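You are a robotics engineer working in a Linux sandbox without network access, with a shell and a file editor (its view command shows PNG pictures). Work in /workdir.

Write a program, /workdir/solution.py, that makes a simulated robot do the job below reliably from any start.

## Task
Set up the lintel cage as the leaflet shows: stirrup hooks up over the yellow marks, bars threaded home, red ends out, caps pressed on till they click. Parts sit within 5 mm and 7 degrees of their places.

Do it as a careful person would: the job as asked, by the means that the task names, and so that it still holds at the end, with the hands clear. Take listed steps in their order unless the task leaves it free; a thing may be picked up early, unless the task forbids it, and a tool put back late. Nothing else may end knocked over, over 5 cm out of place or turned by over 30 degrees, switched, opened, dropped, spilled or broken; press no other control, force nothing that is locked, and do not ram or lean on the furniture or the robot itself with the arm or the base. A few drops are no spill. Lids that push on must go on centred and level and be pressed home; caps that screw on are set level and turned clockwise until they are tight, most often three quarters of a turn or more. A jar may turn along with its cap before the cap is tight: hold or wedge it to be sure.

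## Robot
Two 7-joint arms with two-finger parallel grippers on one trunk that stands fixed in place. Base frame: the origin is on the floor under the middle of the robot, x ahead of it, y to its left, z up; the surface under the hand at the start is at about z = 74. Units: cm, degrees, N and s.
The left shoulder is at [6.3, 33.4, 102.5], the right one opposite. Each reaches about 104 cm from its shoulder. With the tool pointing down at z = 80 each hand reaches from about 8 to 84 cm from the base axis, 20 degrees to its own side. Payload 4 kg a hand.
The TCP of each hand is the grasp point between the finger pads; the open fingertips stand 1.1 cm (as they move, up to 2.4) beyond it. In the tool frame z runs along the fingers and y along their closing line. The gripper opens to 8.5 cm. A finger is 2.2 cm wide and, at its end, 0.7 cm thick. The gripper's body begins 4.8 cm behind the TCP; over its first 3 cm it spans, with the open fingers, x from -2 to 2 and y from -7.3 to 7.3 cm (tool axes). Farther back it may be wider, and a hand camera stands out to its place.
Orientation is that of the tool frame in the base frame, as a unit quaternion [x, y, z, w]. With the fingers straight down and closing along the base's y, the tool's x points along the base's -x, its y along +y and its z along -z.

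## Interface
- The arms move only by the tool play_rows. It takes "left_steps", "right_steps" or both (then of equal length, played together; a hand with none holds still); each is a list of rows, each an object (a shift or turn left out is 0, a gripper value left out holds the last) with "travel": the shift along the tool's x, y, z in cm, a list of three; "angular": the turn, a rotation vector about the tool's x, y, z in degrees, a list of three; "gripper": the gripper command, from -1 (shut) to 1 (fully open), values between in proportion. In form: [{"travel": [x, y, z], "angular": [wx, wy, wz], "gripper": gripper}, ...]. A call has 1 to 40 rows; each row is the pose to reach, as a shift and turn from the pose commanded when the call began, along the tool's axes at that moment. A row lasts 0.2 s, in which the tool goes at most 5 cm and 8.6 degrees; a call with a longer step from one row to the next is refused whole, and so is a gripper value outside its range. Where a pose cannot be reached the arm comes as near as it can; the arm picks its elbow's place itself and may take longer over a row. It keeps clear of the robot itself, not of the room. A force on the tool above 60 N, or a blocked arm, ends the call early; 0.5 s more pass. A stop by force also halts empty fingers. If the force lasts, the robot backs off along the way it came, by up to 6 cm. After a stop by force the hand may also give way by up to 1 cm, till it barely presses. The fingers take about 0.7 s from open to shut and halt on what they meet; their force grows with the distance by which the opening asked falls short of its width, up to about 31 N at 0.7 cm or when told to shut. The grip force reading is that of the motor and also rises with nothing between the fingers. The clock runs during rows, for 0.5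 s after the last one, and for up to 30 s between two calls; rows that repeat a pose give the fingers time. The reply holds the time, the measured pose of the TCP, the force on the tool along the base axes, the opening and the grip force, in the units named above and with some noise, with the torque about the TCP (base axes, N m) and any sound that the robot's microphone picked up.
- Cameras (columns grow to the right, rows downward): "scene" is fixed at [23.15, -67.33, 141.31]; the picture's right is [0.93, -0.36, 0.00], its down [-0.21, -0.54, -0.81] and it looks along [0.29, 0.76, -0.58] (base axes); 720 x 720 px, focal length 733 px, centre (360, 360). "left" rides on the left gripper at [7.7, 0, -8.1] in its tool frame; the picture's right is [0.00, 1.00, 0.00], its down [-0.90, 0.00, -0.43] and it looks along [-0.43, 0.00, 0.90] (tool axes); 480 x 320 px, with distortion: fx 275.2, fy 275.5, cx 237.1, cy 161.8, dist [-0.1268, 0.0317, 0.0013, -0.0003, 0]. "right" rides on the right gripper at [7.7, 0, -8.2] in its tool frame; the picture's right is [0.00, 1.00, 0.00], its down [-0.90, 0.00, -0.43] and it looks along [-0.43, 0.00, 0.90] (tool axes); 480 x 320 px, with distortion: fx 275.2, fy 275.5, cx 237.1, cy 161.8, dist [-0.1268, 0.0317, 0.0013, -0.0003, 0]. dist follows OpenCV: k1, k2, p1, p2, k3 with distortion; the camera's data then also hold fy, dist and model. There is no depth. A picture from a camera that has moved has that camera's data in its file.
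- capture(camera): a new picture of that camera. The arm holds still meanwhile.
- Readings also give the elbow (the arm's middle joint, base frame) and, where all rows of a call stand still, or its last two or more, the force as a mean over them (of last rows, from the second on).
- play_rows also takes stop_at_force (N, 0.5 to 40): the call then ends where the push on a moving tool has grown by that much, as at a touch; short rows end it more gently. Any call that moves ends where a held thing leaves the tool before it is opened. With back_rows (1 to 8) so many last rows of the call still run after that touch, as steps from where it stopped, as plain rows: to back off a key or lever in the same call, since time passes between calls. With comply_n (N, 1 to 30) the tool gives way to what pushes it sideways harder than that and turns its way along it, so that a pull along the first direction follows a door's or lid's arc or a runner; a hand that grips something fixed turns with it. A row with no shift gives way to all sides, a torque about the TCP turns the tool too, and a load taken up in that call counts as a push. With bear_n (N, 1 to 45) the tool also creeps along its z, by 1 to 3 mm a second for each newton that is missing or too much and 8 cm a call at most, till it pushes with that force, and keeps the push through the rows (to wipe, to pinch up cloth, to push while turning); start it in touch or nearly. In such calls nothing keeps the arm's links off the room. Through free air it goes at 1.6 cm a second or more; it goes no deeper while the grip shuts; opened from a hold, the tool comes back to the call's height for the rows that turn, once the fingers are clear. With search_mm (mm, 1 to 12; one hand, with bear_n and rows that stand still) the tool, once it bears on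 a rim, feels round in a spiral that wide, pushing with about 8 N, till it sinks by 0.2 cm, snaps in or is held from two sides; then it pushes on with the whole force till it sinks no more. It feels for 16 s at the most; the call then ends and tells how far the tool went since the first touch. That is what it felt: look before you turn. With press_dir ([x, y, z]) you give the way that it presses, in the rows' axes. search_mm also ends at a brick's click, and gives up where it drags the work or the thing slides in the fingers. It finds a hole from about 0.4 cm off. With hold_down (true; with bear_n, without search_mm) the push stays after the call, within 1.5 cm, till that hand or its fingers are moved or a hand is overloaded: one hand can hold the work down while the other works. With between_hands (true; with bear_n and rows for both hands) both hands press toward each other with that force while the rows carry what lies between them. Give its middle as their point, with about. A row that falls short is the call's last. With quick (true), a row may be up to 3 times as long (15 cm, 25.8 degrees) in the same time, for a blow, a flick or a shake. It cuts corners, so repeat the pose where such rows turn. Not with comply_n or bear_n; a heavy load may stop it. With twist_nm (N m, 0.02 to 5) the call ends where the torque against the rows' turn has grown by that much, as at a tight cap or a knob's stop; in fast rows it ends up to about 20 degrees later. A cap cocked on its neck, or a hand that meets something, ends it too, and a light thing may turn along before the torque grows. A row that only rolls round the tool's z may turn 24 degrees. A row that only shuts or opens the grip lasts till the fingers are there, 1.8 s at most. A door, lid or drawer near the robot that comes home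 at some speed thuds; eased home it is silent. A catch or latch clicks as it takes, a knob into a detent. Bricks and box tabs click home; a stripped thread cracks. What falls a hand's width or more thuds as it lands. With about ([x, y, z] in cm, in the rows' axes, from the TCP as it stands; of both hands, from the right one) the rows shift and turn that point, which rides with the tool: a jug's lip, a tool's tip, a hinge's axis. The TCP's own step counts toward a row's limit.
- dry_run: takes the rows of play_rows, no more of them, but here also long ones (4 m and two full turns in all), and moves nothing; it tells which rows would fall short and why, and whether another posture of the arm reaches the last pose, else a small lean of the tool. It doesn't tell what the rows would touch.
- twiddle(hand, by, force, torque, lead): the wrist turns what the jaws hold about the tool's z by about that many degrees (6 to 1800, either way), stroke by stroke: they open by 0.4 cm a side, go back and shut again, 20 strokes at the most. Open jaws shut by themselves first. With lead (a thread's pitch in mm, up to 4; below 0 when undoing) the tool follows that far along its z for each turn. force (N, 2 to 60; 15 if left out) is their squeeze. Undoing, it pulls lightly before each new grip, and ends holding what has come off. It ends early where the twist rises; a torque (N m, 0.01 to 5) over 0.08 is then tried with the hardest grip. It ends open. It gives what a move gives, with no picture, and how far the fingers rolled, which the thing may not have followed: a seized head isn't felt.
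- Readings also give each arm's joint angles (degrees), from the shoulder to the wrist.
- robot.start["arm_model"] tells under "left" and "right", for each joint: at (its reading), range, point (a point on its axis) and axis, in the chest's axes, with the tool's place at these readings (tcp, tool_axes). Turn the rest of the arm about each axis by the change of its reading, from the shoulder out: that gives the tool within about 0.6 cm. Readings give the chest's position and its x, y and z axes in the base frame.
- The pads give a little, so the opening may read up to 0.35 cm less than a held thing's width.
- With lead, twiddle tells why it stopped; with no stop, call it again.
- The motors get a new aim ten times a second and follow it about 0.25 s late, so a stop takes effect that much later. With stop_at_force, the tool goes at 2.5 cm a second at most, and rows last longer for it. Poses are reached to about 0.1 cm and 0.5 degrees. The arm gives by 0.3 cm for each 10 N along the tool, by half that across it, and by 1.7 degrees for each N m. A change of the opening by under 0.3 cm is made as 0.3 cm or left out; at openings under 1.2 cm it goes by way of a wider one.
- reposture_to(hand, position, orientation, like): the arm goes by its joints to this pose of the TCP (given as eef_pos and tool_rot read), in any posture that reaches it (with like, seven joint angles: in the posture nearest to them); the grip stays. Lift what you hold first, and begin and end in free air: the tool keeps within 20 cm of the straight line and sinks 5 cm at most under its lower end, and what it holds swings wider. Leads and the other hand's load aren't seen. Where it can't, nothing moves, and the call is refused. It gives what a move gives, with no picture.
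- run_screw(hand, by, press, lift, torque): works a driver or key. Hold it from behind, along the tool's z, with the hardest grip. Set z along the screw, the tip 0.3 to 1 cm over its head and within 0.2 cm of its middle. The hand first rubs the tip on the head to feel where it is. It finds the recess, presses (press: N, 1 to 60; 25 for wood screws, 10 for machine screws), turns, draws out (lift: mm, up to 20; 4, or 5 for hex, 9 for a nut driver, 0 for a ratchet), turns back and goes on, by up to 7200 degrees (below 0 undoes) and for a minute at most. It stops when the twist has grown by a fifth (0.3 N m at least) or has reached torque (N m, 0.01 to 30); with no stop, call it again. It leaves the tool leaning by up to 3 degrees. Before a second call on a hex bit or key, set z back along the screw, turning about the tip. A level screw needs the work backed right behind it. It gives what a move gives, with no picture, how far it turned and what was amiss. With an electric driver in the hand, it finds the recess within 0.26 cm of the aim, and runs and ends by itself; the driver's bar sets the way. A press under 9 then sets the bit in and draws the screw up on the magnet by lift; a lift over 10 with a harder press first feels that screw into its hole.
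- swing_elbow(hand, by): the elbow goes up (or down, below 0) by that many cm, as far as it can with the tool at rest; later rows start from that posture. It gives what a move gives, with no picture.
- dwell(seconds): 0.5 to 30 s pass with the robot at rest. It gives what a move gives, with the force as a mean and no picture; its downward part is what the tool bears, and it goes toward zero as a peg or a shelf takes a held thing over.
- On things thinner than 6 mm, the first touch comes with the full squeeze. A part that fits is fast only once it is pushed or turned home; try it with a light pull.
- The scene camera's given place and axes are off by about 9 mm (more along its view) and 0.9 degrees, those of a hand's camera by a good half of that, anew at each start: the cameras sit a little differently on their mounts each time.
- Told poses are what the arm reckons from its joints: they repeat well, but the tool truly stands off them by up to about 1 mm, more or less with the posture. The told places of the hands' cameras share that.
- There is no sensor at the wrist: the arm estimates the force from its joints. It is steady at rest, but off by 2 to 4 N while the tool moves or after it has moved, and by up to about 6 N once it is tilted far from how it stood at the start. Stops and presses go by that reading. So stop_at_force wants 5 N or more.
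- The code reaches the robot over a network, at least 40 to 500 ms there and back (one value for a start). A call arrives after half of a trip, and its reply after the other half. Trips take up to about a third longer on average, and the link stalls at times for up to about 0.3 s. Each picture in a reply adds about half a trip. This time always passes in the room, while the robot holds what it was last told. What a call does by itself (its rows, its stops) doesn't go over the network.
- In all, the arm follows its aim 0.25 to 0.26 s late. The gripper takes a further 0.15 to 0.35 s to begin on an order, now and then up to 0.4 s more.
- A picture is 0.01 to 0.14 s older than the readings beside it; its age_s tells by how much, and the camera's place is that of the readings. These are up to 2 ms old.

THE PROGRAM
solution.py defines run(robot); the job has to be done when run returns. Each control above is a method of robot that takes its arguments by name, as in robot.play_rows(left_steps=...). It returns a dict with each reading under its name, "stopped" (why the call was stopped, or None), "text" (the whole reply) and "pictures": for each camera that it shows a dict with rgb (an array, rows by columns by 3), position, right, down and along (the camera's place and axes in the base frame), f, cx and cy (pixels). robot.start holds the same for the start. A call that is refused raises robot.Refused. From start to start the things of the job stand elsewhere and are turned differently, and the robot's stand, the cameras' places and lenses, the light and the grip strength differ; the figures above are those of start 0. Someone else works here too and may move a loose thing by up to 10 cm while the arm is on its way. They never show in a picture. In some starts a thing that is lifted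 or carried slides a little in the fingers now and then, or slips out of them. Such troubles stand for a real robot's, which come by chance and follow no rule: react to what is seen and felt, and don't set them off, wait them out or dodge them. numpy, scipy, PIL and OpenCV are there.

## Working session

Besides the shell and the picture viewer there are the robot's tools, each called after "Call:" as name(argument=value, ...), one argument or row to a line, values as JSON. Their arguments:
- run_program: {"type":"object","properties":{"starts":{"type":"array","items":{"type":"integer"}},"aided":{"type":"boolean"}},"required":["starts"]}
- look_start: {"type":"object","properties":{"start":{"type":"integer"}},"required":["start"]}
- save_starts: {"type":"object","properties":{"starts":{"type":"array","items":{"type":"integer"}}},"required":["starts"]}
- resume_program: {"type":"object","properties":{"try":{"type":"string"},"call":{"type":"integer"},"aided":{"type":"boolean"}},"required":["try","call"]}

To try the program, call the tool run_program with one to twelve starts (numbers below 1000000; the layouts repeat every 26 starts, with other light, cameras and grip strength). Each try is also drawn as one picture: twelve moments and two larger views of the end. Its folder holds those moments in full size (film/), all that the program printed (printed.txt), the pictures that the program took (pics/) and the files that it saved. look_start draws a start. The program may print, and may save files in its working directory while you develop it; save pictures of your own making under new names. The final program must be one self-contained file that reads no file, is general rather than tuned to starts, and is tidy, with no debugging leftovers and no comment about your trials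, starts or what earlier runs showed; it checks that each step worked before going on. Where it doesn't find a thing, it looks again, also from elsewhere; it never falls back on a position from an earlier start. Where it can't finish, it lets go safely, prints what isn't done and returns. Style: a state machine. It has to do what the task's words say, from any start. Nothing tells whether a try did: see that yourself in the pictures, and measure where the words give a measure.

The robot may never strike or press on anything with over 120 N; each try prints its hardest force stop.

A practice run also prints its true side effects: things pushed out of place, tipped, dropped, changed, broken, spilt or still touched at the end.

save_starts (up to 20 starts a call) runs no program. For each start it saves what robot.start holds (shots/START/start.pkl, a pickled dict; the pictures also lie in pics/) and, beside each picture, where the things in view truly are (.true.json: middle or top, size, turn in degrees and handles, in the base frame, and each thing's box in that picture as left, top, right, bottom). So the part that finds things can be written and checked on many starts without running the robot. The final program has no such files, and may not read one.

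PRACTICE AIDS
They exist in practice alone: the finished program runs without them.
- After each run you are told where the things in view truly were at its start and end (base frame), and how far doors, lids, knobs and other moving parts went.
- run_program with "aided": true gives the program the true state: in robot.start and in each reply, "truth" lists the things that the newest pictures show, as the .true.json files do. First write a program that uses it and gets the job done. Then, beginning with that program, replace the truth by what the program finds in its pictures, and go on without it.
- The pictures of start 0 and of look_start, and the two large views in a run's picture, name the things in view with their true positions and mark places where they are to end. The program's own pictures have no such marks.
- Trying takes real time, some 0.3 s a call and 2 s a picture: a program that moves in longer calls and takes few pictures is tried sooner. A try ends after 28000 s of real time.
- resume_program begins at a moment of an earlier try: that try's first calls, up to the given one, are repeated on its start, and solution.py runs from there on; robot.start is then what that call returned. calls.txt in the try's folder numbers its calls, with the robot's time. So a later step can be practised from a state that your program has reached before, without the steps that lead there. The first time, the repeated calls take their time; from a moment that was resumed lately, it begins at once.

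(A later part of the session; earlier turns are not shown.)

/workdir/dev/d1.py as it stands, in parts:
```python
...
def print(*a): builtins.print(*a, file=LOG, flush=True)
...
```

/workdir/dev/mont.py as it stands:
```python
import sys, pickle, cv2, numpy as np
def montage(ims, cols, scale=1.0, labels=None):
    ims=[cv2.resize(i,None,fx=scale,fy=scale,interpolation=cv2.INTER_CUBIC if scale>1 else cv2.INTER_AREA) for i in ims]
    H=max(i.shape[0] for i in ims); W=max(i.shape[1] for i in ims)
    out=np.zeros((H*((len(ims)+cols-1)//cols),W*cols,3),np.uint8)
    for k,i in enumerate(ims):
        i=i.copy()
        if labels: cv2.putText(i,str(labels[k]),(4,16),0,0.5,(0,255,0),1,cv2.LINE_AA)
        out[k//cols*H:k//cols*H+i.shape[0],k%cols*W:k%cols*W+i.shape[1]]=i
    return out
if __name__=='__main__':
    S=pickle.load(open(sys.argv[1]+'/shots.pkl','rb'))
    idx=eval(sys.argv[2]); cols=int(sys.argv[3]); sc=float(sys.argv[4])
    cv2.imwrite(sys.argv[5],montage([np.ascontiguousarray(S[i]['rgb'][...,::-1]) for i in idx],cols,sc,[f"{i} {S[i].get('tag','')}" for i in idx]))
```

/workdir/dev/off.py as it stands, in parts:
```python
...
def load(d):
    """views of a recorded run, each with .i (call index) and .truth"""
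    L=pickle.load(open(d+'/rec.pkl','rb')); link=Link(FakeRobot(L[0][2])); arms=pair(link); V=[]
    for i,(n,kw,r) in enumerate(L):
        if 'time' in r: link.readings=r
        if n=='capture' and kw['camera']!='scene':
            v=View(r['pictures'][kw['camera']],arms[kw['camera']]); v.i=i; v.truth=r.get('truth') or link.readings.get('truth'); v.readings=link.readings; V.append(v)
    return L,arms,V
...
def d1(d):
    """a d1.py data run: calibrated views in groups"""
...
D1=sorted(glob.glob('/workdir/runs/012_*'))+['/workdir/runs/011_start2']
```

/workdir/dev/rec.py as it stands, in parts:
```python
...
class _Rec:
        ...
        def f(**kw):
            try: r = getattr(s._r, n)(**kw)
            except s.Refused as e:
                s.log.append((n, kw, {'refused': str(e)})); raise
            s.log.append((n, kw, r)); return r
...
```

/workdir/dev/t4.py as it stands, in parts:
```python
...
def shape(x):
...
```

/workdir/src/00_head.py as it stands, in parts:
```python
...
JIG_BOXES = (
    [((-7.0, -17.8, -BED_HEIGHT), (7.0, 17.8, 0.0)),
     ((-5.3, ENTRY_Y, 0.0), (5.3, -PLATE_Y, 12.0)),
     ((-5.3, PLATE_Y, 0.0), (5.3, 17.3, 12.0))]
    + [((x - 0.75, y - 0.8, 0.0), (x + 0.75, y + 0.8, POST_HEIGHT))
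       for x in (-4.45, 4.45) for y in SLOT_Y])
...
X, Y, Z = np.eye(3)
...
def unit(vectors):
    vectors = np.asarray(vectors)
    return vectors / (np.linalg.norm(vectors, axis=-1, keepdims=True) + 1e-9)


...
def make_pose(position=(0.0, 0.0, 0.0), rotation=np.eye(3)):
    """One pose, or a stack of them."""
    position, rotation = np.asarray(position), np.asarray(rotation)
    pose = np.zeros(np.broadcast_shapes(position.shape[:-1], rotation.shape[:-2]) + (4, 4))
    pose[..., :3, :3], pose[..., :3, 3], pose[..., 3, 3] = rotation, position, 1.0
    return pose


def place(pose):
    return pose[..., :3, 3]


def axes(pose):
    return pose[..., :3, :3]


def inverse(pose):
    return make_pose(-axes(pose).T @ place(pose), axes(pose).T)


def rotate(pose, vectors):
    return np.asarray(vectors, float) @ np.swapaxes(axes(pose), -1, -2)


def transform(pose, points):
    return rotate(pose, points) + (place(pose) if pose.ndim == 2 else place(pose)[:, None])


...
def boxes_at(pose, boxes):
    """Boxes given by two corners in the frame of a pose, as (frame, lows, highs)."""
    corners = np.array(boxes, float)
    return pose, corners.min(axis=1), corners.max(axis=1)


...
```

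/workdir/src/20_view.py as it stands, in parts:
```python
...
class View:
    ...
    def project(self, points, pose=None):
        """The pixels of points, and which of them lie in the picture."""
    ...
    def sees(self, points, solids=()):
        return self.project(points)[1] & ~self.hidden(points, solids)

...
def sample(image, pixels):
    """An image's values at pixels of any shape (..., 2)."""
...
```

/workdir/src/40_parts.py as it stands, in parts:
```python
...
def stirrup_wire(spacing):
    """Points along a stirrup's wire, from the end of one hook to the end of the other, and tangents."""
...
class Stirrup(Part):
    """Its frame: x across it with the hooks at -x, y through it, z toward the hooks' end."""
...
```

View /workdir/v/a.png

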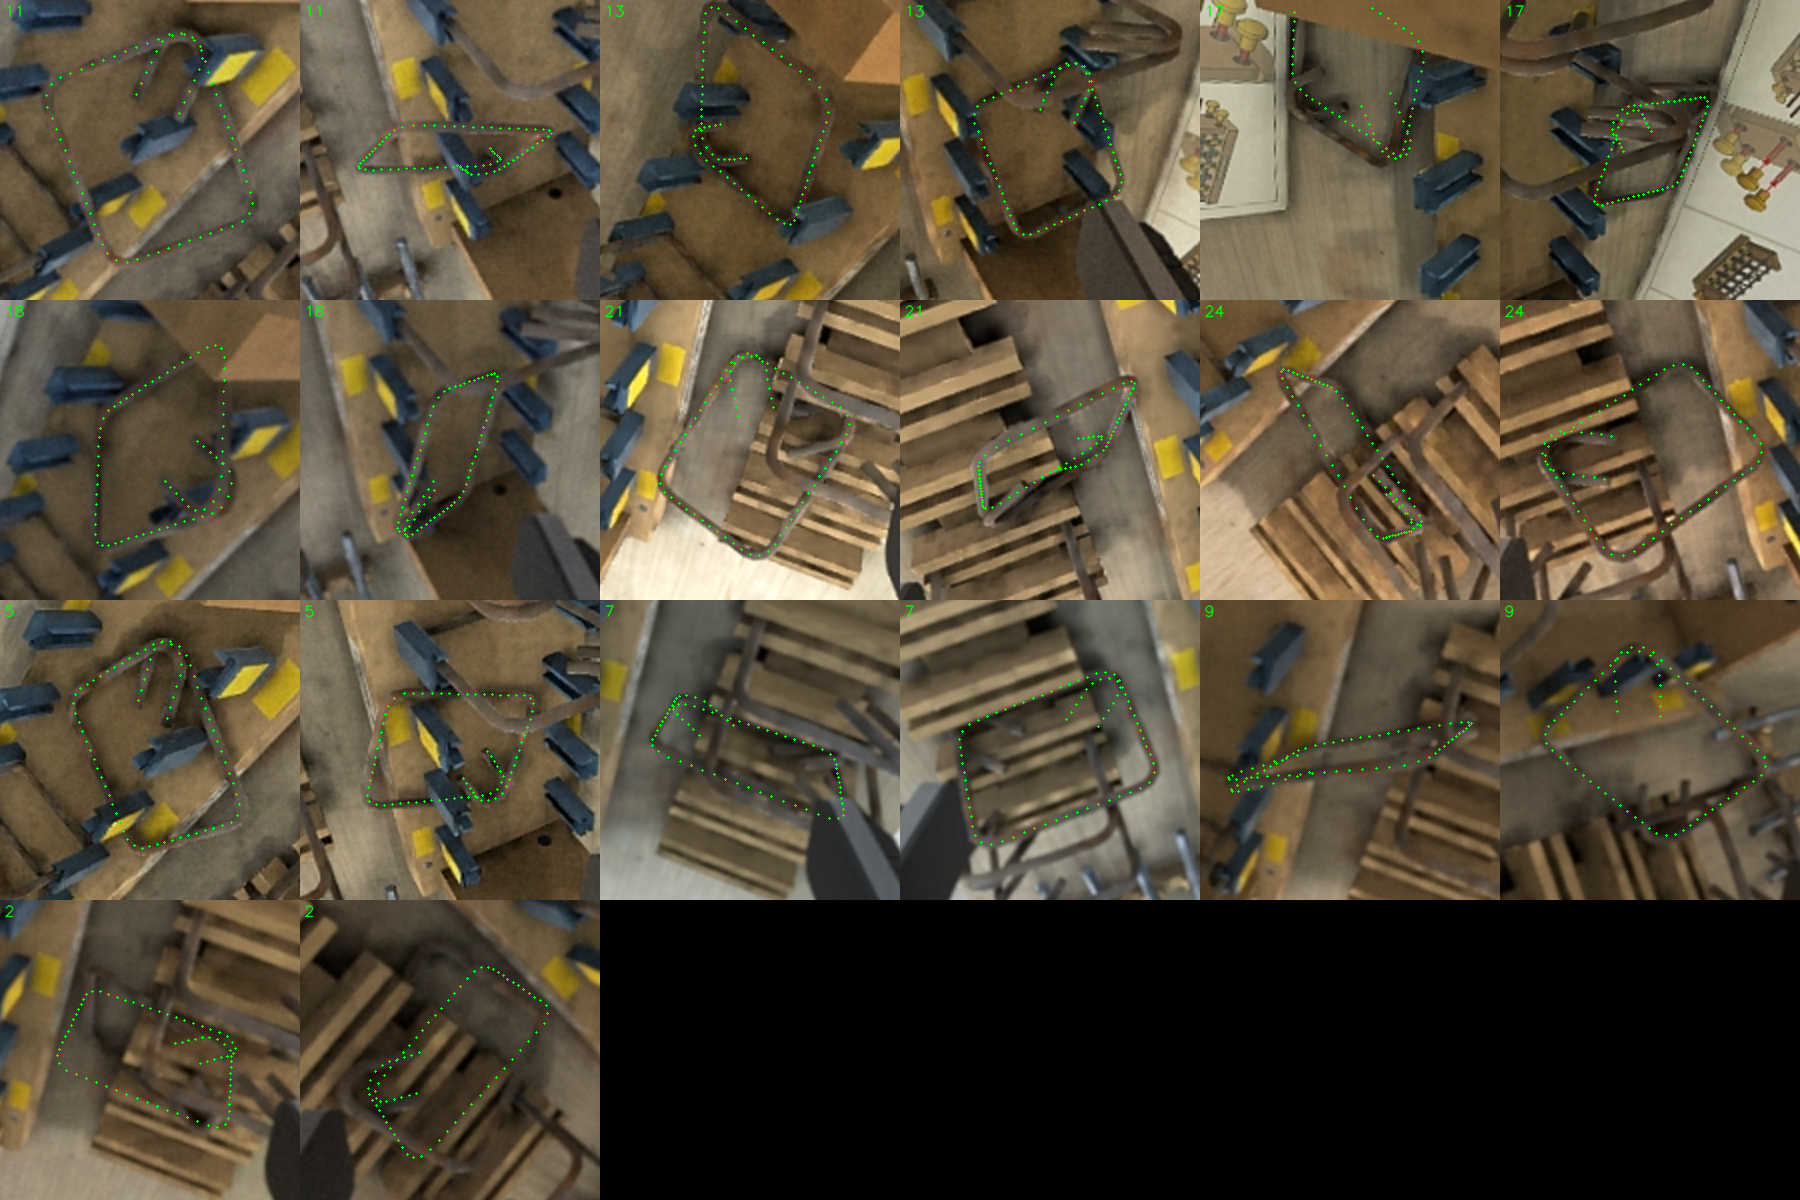

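```bash
cd /workdir && python -c "import sklearn" 2>&1; python -c "import torch" 2>&1 | tail -1; cat > dev/t11.py <<'E'
exec(open('dev/off.py').read())
LAB=pickle.load(open('dev/lab.pkl','rb'))
RACK=[((-5.1,s*.4,-6.25),(5.1,s*1.1,-3.05)) for s in(-1,1)]
P0,T0=stirrup_wire(.4); rng=np.random.default_rng(0)
OFF=np.array([-1,-1,-.5,0,.5,1,1]); EX=np.array([-4,-2,0,0,0,2,4])
def feats(l,u,t,r):
    n=t[:,::-1]*(1,-1); o=OFF*r[:,None]+EX; a=np.arange(-6,7,1.); w=np.exp(-.5*(a/3.5)**2); w/=w.sum()
    q=u[:,None,None]+o[...,None,None]*n[:,None,None]+a[:,None]*t[:,None,None]
    return np.stack([sample(c,q)@w for c in l],-1).astype(np.float32)
Xs=[];Ys=[];Gs=[]
for d in D1:
    g=d1(d); j=g['jig']; lb=LAB[g['n']]; base=[boxes_at(j,JIG_BOXES)]+[boxes_at(make_pose(place(t),axes(j)),RACK) for t in lb['rack']]
    for V,S in ((g['left']+g['right'][:2],lb['rack']),(g['drop'],lb['known']+[lb['stray']])):
        for v in V:
            R,G,B=np.log(np.array(v.colours)+12); l=[G-np.median(G),R-G-np.median(R-G),B-G-np.median(B-G)]
            allu=np.concatenate([v.project(transform(s,stirrup_wire(.1)[0]))[0] for s in S])
            for k,s in enumerate(S):
                stray=s is lb['stray']
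                if stray and g['n'] in (2,17): continue
                p,t=(P0[10:-10],T0[10:-10]) if stray else (P0,T0)
                p,t=transform(s,p),rotate(s,t); eye=place(v.pose)
                ok=v.sees(p,base+[boxes_at(o,Stirrup.BOXES) for o in S if o is not s])&(np.linalg.norm(np.cross(t,unit(p-eye)),axis=1)>.35)
                p,t=p[ok],t[ok]; u=v.project(p)[0]; tt=unit(v.project(p+.1*t)[0]-u); r=.3*275/np.linalg.norm(p-eye,axis=1)
                Xs.append(feats(l,u,tt,r)); Ys.append(np.full(len(u),2 if stray else 1)); Gs.append(np.full(len(u),g['n']))
            p=transform(j,rng.uniform((-24,-18,-3.5),(10,18,8),(5000,3))); p=p[v.sees(p)]; u=v.project(p)[0]
            far=cKDTree(allu).query(u)[0]>6; p,u=p[far],u[far]
            t=rotate(j,np.where(rng.random((len(p),1))<.5,np.eye(3)[rng.integers(3,size=len(p))],rng.normal(size=(len(p),3))))
            Xs.append(feats(l,u,unit(v.project(p+.1*t)[0]-u),.3*275/np.linalg.norm(p-place(v.pose),axis=1))); Ys.append(np.zeros(len(u))); Gs.append(np.full(len(u),g['n']))
np.savez('dev/wire.npz',X=np.concatenate(Xs),Y=np.concatenate(Ys),G=np.concatenate(Gs)); print(np.bincount(np.concatenate(Ys).astype(int)))
E
python dev/t11.py; cat > dev/t12.py <<'E'
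import numpy as np
from scipy.optimize import minimize
np.set_printoptions(suppress=True, precision=2, linewidth=190)
D=np.load('dev/wire.npz'); X,Y=D['X'],D['Y']; rng=np.random.default_rng(0)
def rep(name,s):
    n=s[Y==0]; print(name,'recall@FPR .5%,2%,5% rack/jig',np.array([(s[Y==1]>np.percentile(n,100-q)).mean() for q in(.5,2,5)]),'stray',np.array([(s[Y==2]>np.percentile(n,100-q)).mean() for q in(.5,2,5)]))
c=X[:,2:5].mean(1); a=X[:,1]; b=X[:,5]
w=np.array([-.25,.3,1]); rep('now',np.minimum((c-a)@w,(c-b)@w)-10*(c[:,2]-c[:,1]-.1*c[:,0]>.26))
# MLP bound
F=lambda X:np.c_[(X-X[:,2:5].mean(1)[:,None]).reshape(len(X),-1)*np.tile([4,25,14],7),X[:,2:5].mean(1)*[2,12,7]].astype(np.float32)
FA,FB=F(X),F(X[:,::-1]); W=[rng.normal(size=s).astype(np.float32)/np.sqrt(s[0]) for s in((24,48),(48,24),(24,1))]+[np.zeros(k,np.float32) for k in(48,24,1)]
M=[0*x for x in W];V=[0*x for x in W]; I=[np.flatnonzero(Y==k) for k in range(3)]
def fw(x): h=np.maximum(x@W[0]+W[3],0); g=np.maximum(h@W[1]+W[4],0); return h,g,g@W[2]+W[5]
for it in range(6000):
    i=np.r_[rng.choice(I[0],800),rng.choice(I[1],100),rng.choice(I[2],50)]; x=(FA if it%2 else FB)[i]; h,g,o=fw(x); e=(1/(1+np.exp(-np.clip(o,-30,30)))-(Y[i]>0)[:,None]).astype(np.float32)
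    dg=e@W[2].T*(g>0); dh=dg@W[1].T*(h>0)
    for k,G in enumerate([x.T@dh,h.T@dg,g.T@e,dh.sum(0),dg.sum(0),e.sum(0)]):
        M[k]=.9*M[k]+.1*G;V[k]=.99*V[k]+.01*G*G;W[k]=W[k]-np.float32(5e-3*(1-it/6000))*M[k]/(np.sqrt(V[k])+1e-6)
rep('mlp',fw(FA)[2][:,0])
i=np.r_[rng.choice(I[0],50000),rng.choice(I[1],6000),rng.choice(I[2],3000)]; y=(Y[i]>0)*2-1
def tune(name,f,p):
    ci,ai,bi=c[i],a[i],b[i]
    r=minimize(lambda p:np.logaddexp(0,-y*f(p,ci,ai,bi)).mean()*100,p,method='BFGS',options=dict(maxiter=70,eps=1e-4)); rep(name,f(r.x,c,a,b)); print('    ',round(r.fun,2),r.x)
P=lambda x:np.maximum(x,0)
tune('lin',lambda p,c,a,b:np.minimum(np.minimum((c-a)@p[:3],(c-b)@p[:3]),p[3])+p[4]-P(c@p[5:8]+p[8])-P(c@p[9:12]+p[12]),[-10,10,30,4,-2,0,-40,0,0,0,0,-30,-3])
def two(p,c,a,b):
    s=lambda d:np.maximum(d@p[:3],d@p[13:16])
    return np.minimum(np.minimum(s(c-a),s(c-b)),p[3])+p[4]-P(c@p[5:8]+p[8])-P(c@p[9:12]+p[12])
tune('two',two,[-2,0,30,4,-2,0,-40,0,0,0,0,-30,-3,-10,30,0])
def two2(p,c,a,b):
    s=lambda d:np.minimum(np.maximum(d@p[:3],d@p[13:16]),p[3])
    return s(c-a)+s(c-b)+p[4]-P(c@p[5:8]+p[8])-P(c@p[9:12]+p[12])
tune('twosum',two2,[-2,0,30,2,-2,0,-40,0,0,0,0,-30,-3,-10,30,0])
def dist(p,c,a,b):
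    s=lambda d:np.minimum(np.sqrt((d*d)@(p[:3]**2)),p[3])
    return s(c-a)+s(c-b)+p[4]-P(c@p[5:8]+p[8])-P(c@p[9:12]+p[12])+np.minimum(np.minimum((c-a)@p[13:16],(c-b)@p[13:16]),p[16])
tune('dist',dist,[4,20,12,2,-4,0,-40,0,0,0,0,-30,-3,-5,5,15,2])
E
time python dev/t12.py
```

```text
Traceback (most recent call last):
  File "<string>", line 1, in <module>
    import sklearn
ModuleNotFoundError: No module named 'sklearn'
ModuleNotFoundError: No module named 'torch'
[446819  36147   3205]
now recall@FPR .5%,2%,5% rack/jig [0.26 0.52 0.63] stray [0.16 0.4  0.53]
mlp recall@FPR .5%,2%,5% rack/jig [0.94 0.98 0.99] stray [0.93 0.99 1.  ]
lin recall@FPR .5%,2%,5% rack/jig [0.5  0.76 0.87] stray [0.48 0.7  0.84]
     15.02 [ -2.33  10.88  15.44   6.31   7.68  -4.45 -67.91 -26.39   6.44  12.74 -10.75 -45.34   4.24]
two recall@FPR .5%,2%,5% rack/jig [0.59 0.83 0.92] stray [0.48 0.73 0.87]
     12.73 [  2.82  26.6   28.77   4.86   9.09  -4.64 -84.31 -40.53   9.38  11.4   10.05 -26.4    3.35 -11.26 -18.58 -11.75]
twosum recall@FPR .5%,2%,5% rack/jig [0.65 0.86 0.94] stray [0.55 0.76 0.89]
     11.39 [  2.42  21.29  28.32   3.28   6.17  -6.21 -69.65 -25.74   7.25  12.56  -5.82 -42.32   3.86  -6.36  14.96  11.23]
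dist recall@FPR .5%,2%,5% rack/jig [0.65 0.87 0.95] stray [0.51 0.74 0.88]
     11.33 [  5.22   9.62  12.42   3.29   5.18  -6.84 -69.58 -22.74   5.78  12.73  -7.74 -44.81   4.2   -2.33   1.08  15.51   1.01]
real	0m14.459s
user	0m19.424s
sys	0m0.599s
```

```bash
cd /workdir && cat > dev/t11.py <<'E'
exec(open('dev/off.py').read())
LAB=pickle.load(open('dev/lab.pkl','rb'))
RACK=[((-5.1,s*.4,-6.25),(5.1,s*1.1,-3.05)) for s in(-1,1)]
if 'close' not in LAB[2]:
  for d in D1:
    g=d1(d); j=g['jig']; lb=LAB[g['n']]; base=[boxes_at(j,JIG_BOXES)]+[boxes_at(make_pose(place(t),axes(j)),RACK) for t in lb['rack']]
    lb['close']={}; S=list(lb['rack'])
    for k,key in enumerate(('s0','s1','s2')):
        V=g[key]; r=[r for n,kw,r in g['L'][V[0].i:] if r.get('left_width',9)<1][0]
        tp=lambda r:make_pose(r['left_eef_pos'],Rotation.from_quat(r['left_tool_rot']).as_matrix())
        grip=inverse(tp(r))@make_pose(place(lb['rack'][k]),axes(j)); grip[1,3]=-.07 if k!=1 else .07
        for m,v in enumerate(V):
            if m in (1,2,4): S[k],sh=fit(Stirrup,tp(v.readings)@grip,V[m:m+(1 if m==1 else 2)],base,spread=(.05,.05,.05,1,.5,.5),reach=.3,pivot=tp(v.readings))
            if m==6: S[k]=lb['known'][2+k]
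            lb['close'][v.i]=list(S)
  pickle.dump(LAB,open('dev/lab.pkl','wb'))
P0,T0=stirrup_wire(.4); rng=np.random.default_rng(0); PF=stirrup_wire(.05)[0]
OFF=np.array([-1,-1,-.5,0,.5,1,1]); EX=np.array([-4,-2,0,0,0,2,4])
def feats(l,u,t,r):
    an=np.arctan2(t[:,1],t[:,0])+rng.normal(0,.08,len(t)); t=np.c_[np.cos(an),np.sin(an)]; r=r*np.exp(rng.normal(0,.1,len(r)))
    n=t[:,::-1]*(1,-1); o=OFF*r[:,None]+EX; a=np.arange(-5,6,2.)
    q=u[:,None,None]+o[...,None,None]*n[:,None,None]+a[:,None]*t[:,None,None]
    return np.stack([sample(c,q).mean(-1) for c in l],-1).astype(np.float32)
Xs=[];Ys=[];Gs=[]
def add(x,y,n): Xs.append(x);Ys.append(np.full(len(x),y));Gs.append(np.full(len(x),n))
for d in D1:
    g=d1(d); j=g['jig']; lb=LAB[g['n']]; base=[boxes_at(j,JIG_BOXES)]+[boxes_at(make_pose(place(t),axes(j)),RACK) for t in lb['rack']]
    def logs(v): R,G,B=np.log(np.array(v.colours)+12); return [G,R-G,B-G]
    tint={h:np.median([[np.median(c) for c in logs(v)] for v in g[h]],0) for h in('left','right')}
    for v,S,cl in [(v,lb['rack'],1) for v in g['left']+g['right']]+[(v,lb['known']+[lb['stray']],1) for v in g['drop']]+[(v,lb['close'][v.i],3) for v in g['V'] if v.i in lb['close']]:
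            l=logs(v); l=[l[0]-np.median(l[0]),l[1]-tint[v.arm.side][1],l[2]-tint[v.arm.side][2]]; eye=place(v.pose)
            allp=np.concatenate([transform(s,PF) for s in S]); tree=cKDTree(v.project(allp)[0]); allr=.3*275/np.linalg.norm(allp-eye,axis=1)
            for k,s in enumerate(S):
                stray=s is lb['stray']
                if stray and g['n'] in lb.get('bad',(2,17)): continue
                p,t=(P0[10:-10],T0[10:-10]) if stray and 'bad' not in lb else (P0,T0)
                p,t=transform(s,p),rotate(s,t)
                ok=v.sees(p,base+[boxes_at(o,Stirrup.BOXES) for o in S if o is not s])&(np.linalg.norm(np.cross(t,unit(p-eye)),axis=1)>.35)
                if cl==3 and not place(s)[2]>82: ok&=rng.random(len(ok))<.3
                p,t=p[ok],t[ok]; u=v.project(p)[0]; tt=unit(v.project(p+.1*t)[0]-u); r=.3*275/np.linalg.norm(p-eye,axis=1)
                add(feats(l,u,tt,r),2 if stray else cl,g['n'])
                u2=u+tt[:,::-1]*(1,-1)*(rng.choice([-1,1],len(u))*(r*.7+1.3+rng.random(len(u))*4))[:,None]
                if len(u2): dd,ii=tree.query(u2); far=dd>allr[ii]*.7+1.1; add(feats(l,u2[far],tt[far],r[far]),-1,g['n'])
            p=transform(j,rng.uniform((-26,-22,-3.5),(16,20,14),(3500 if cl==1 else 700,3))); p=p[v.sees(p)]; u=v.project(p)[0]
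            dd,ii=tree.query(u); far=dd>allr[ii]+2; p,u=p[far],u[far]
            t=rotate(j,np.where(rng.random((len(p),1))<.5,np.eye(3)[rng.integers(3,size=len(p))],rng.normal(size=(len(p),3))))
            add(feats(l,u,unit(v.project(p+.1*t)[0]-u),.3*275/np.linalg.norm(p-eye,axis=1)),0,g['n'])
np.savez('dev/wire.npz',X=np.concatenate(Xs),Y=np.concatenate(Ys),G=np.concatenate(Gs)); print(np.bincount(np.concatenate(Ys).astype(int)+1))
E
python dev/t11.py; cat > dev/t12.py <<'E'
import numpy as np,sys
np.set_printoptions(suppress=True, precision=2, linewidth=190)
D=np.load('dev/wire.npz'); X,Y,G=D['X'],D['Y'],D['G']; test=np.isin(G,(7,9,24))
def rep(name,s,m):
    n=s[(Y==0)&m]; print(name,*[np.array([(s[(Y==k)&m]>np.percentile(n,100-q)).mean() for q in(.5,2,5)]) for k in(1,2,3,-1)],flush=True)
def train(taps,H,sel,N=9000,seed=0):
    rng=np.random.default_rng(seed)
    F=lambda X:np.c_[((X[:,taps]-X[:,3:4])*[4,25,14]).reshape(len(X),-1),X[:,3]*[2,12,7]].astype(np.float32)
    FA,FB=F(X),F(X[:,::-1]); n=FA.shape[1]
    W=[rng.normal(size=(n,H)).astype(np.float32)/np.sqrt(n),np.zeros(H,np.float32),-np.ones(H,np.float32)*.3,np.ones(1,np.float32)*3]; W[2][:H//5]*=-1
    M=[0*x for x in W];V=[0*x for x in W]; I={k:np.flatnonzero((Y==k)&sel) for k in range(-1,4)}
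    def fw(a,b): ha=np.maximum(a@W[0]+W[1],0); hb=np.maximum(b@W[0]+W[1],0); return ha,hb,(ha+hb)@W[2]+W[3]
    for it in range(N):
        i=np.concatenate([rng.choice(I[k],c) for k,c in((0,700),(-1,120),(1,110),(2,30),(3,60))]); a,b=FA[i],FB[i]
        jit=(rng.normal(size=(len(i),3))*[.2,.12,.1]).astype(np.float32); a[:,-3:]+=jit; b[:,-3:]+=jit
        ha,hb,o=fw(a,b); p=1/(1+np.exp(-np.clip(o,-30,30))); e=np.where(Y[i]>0,-p*(1-p)/(p+.01),p).astype(np.float32)
        da=e[:,None]*W[2]*(ha>0); db=e[:,None]*W[2]*(hb>0)
        for k,g in enumerate([a.T@da+b.T@db,(da+db).sum(0),e@(ha+hb),e.sum(keepdims=True)]):
            M[k]=.9*M[k]+.1*g;V[k]=.99*V[k]+.01*g*g;W[k]=(W[k]-1.2e-2*(1-it/N)*M[k]/(np.sqrt(V[k])+1e-6)).astype(np.float32)
    return W,fw(FA,FB)[2]
if __name__=='__main__':
  for taps in ([1,5],[1,2,4,5],[0,1,2,4,5,6]):
    for H in (6,10,16): rep((taps,H),train(taps,H,~test)[1],test)
E
time python dev/t12.py
```

```text
[ 48888 406817  41566   3205  25011]
([1, 5], 6) [0.7  0.87 0.94] [0.59 0.81 0.91] [0.56 0.79 0.92] [0.02 0.08 0.16]
([1, 5], 10) [0.72 0.88 0.95] [0.57 0.8  0.93] [0.61 0.84 0.94] [0.02 0.07 0.15]
([1, 5], 16) [0.77 0.9  0.96] [0.61 0.82 0.93] [0.66 0.87 0.95] [0.03 0.08 0.16]
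([1, 2, 4, 5], 6) [0.74 0.9  0.95] [0.62 0.84 0.91] [0.62 0.83 0.92] [0.02 0.07 0.15]
([1, 2, 4, 5], 10) [0.78 0.91 0.97] [0.61 0.83 0.93] [0.69 0.87 0.95] [0.02 0.07 0.15]
([1, 2, 4, 5], 16) [0.81 0.92 0.97] [0.63 0.84 0.93] [0.71 0.88 0.95] [0.02 0.07 0.15]
([0, 1, 2, 4, 5, 6], 6) [0.77 0.91 0.96] [0.64 0.85 0.92] [0.65 0.86 0.93] [0.02 0.07 0.14]
([0, 1, 2, 4, 5, 6], 10) [0.8  0.92 0.96] [0.62 0.83 0.91] [0.69 0.87 0.94] [0.02 0.07 0.16]
([0, 1, 2, 4, 5, 6], 16) [0.84 0.94 0.98] [0.67 0.85 0.93] [0.75 0.91 0.96] [0.03 0.08 0.17]
real	0m39.224s
user	0m39.335s
sys	0m0.773s
```

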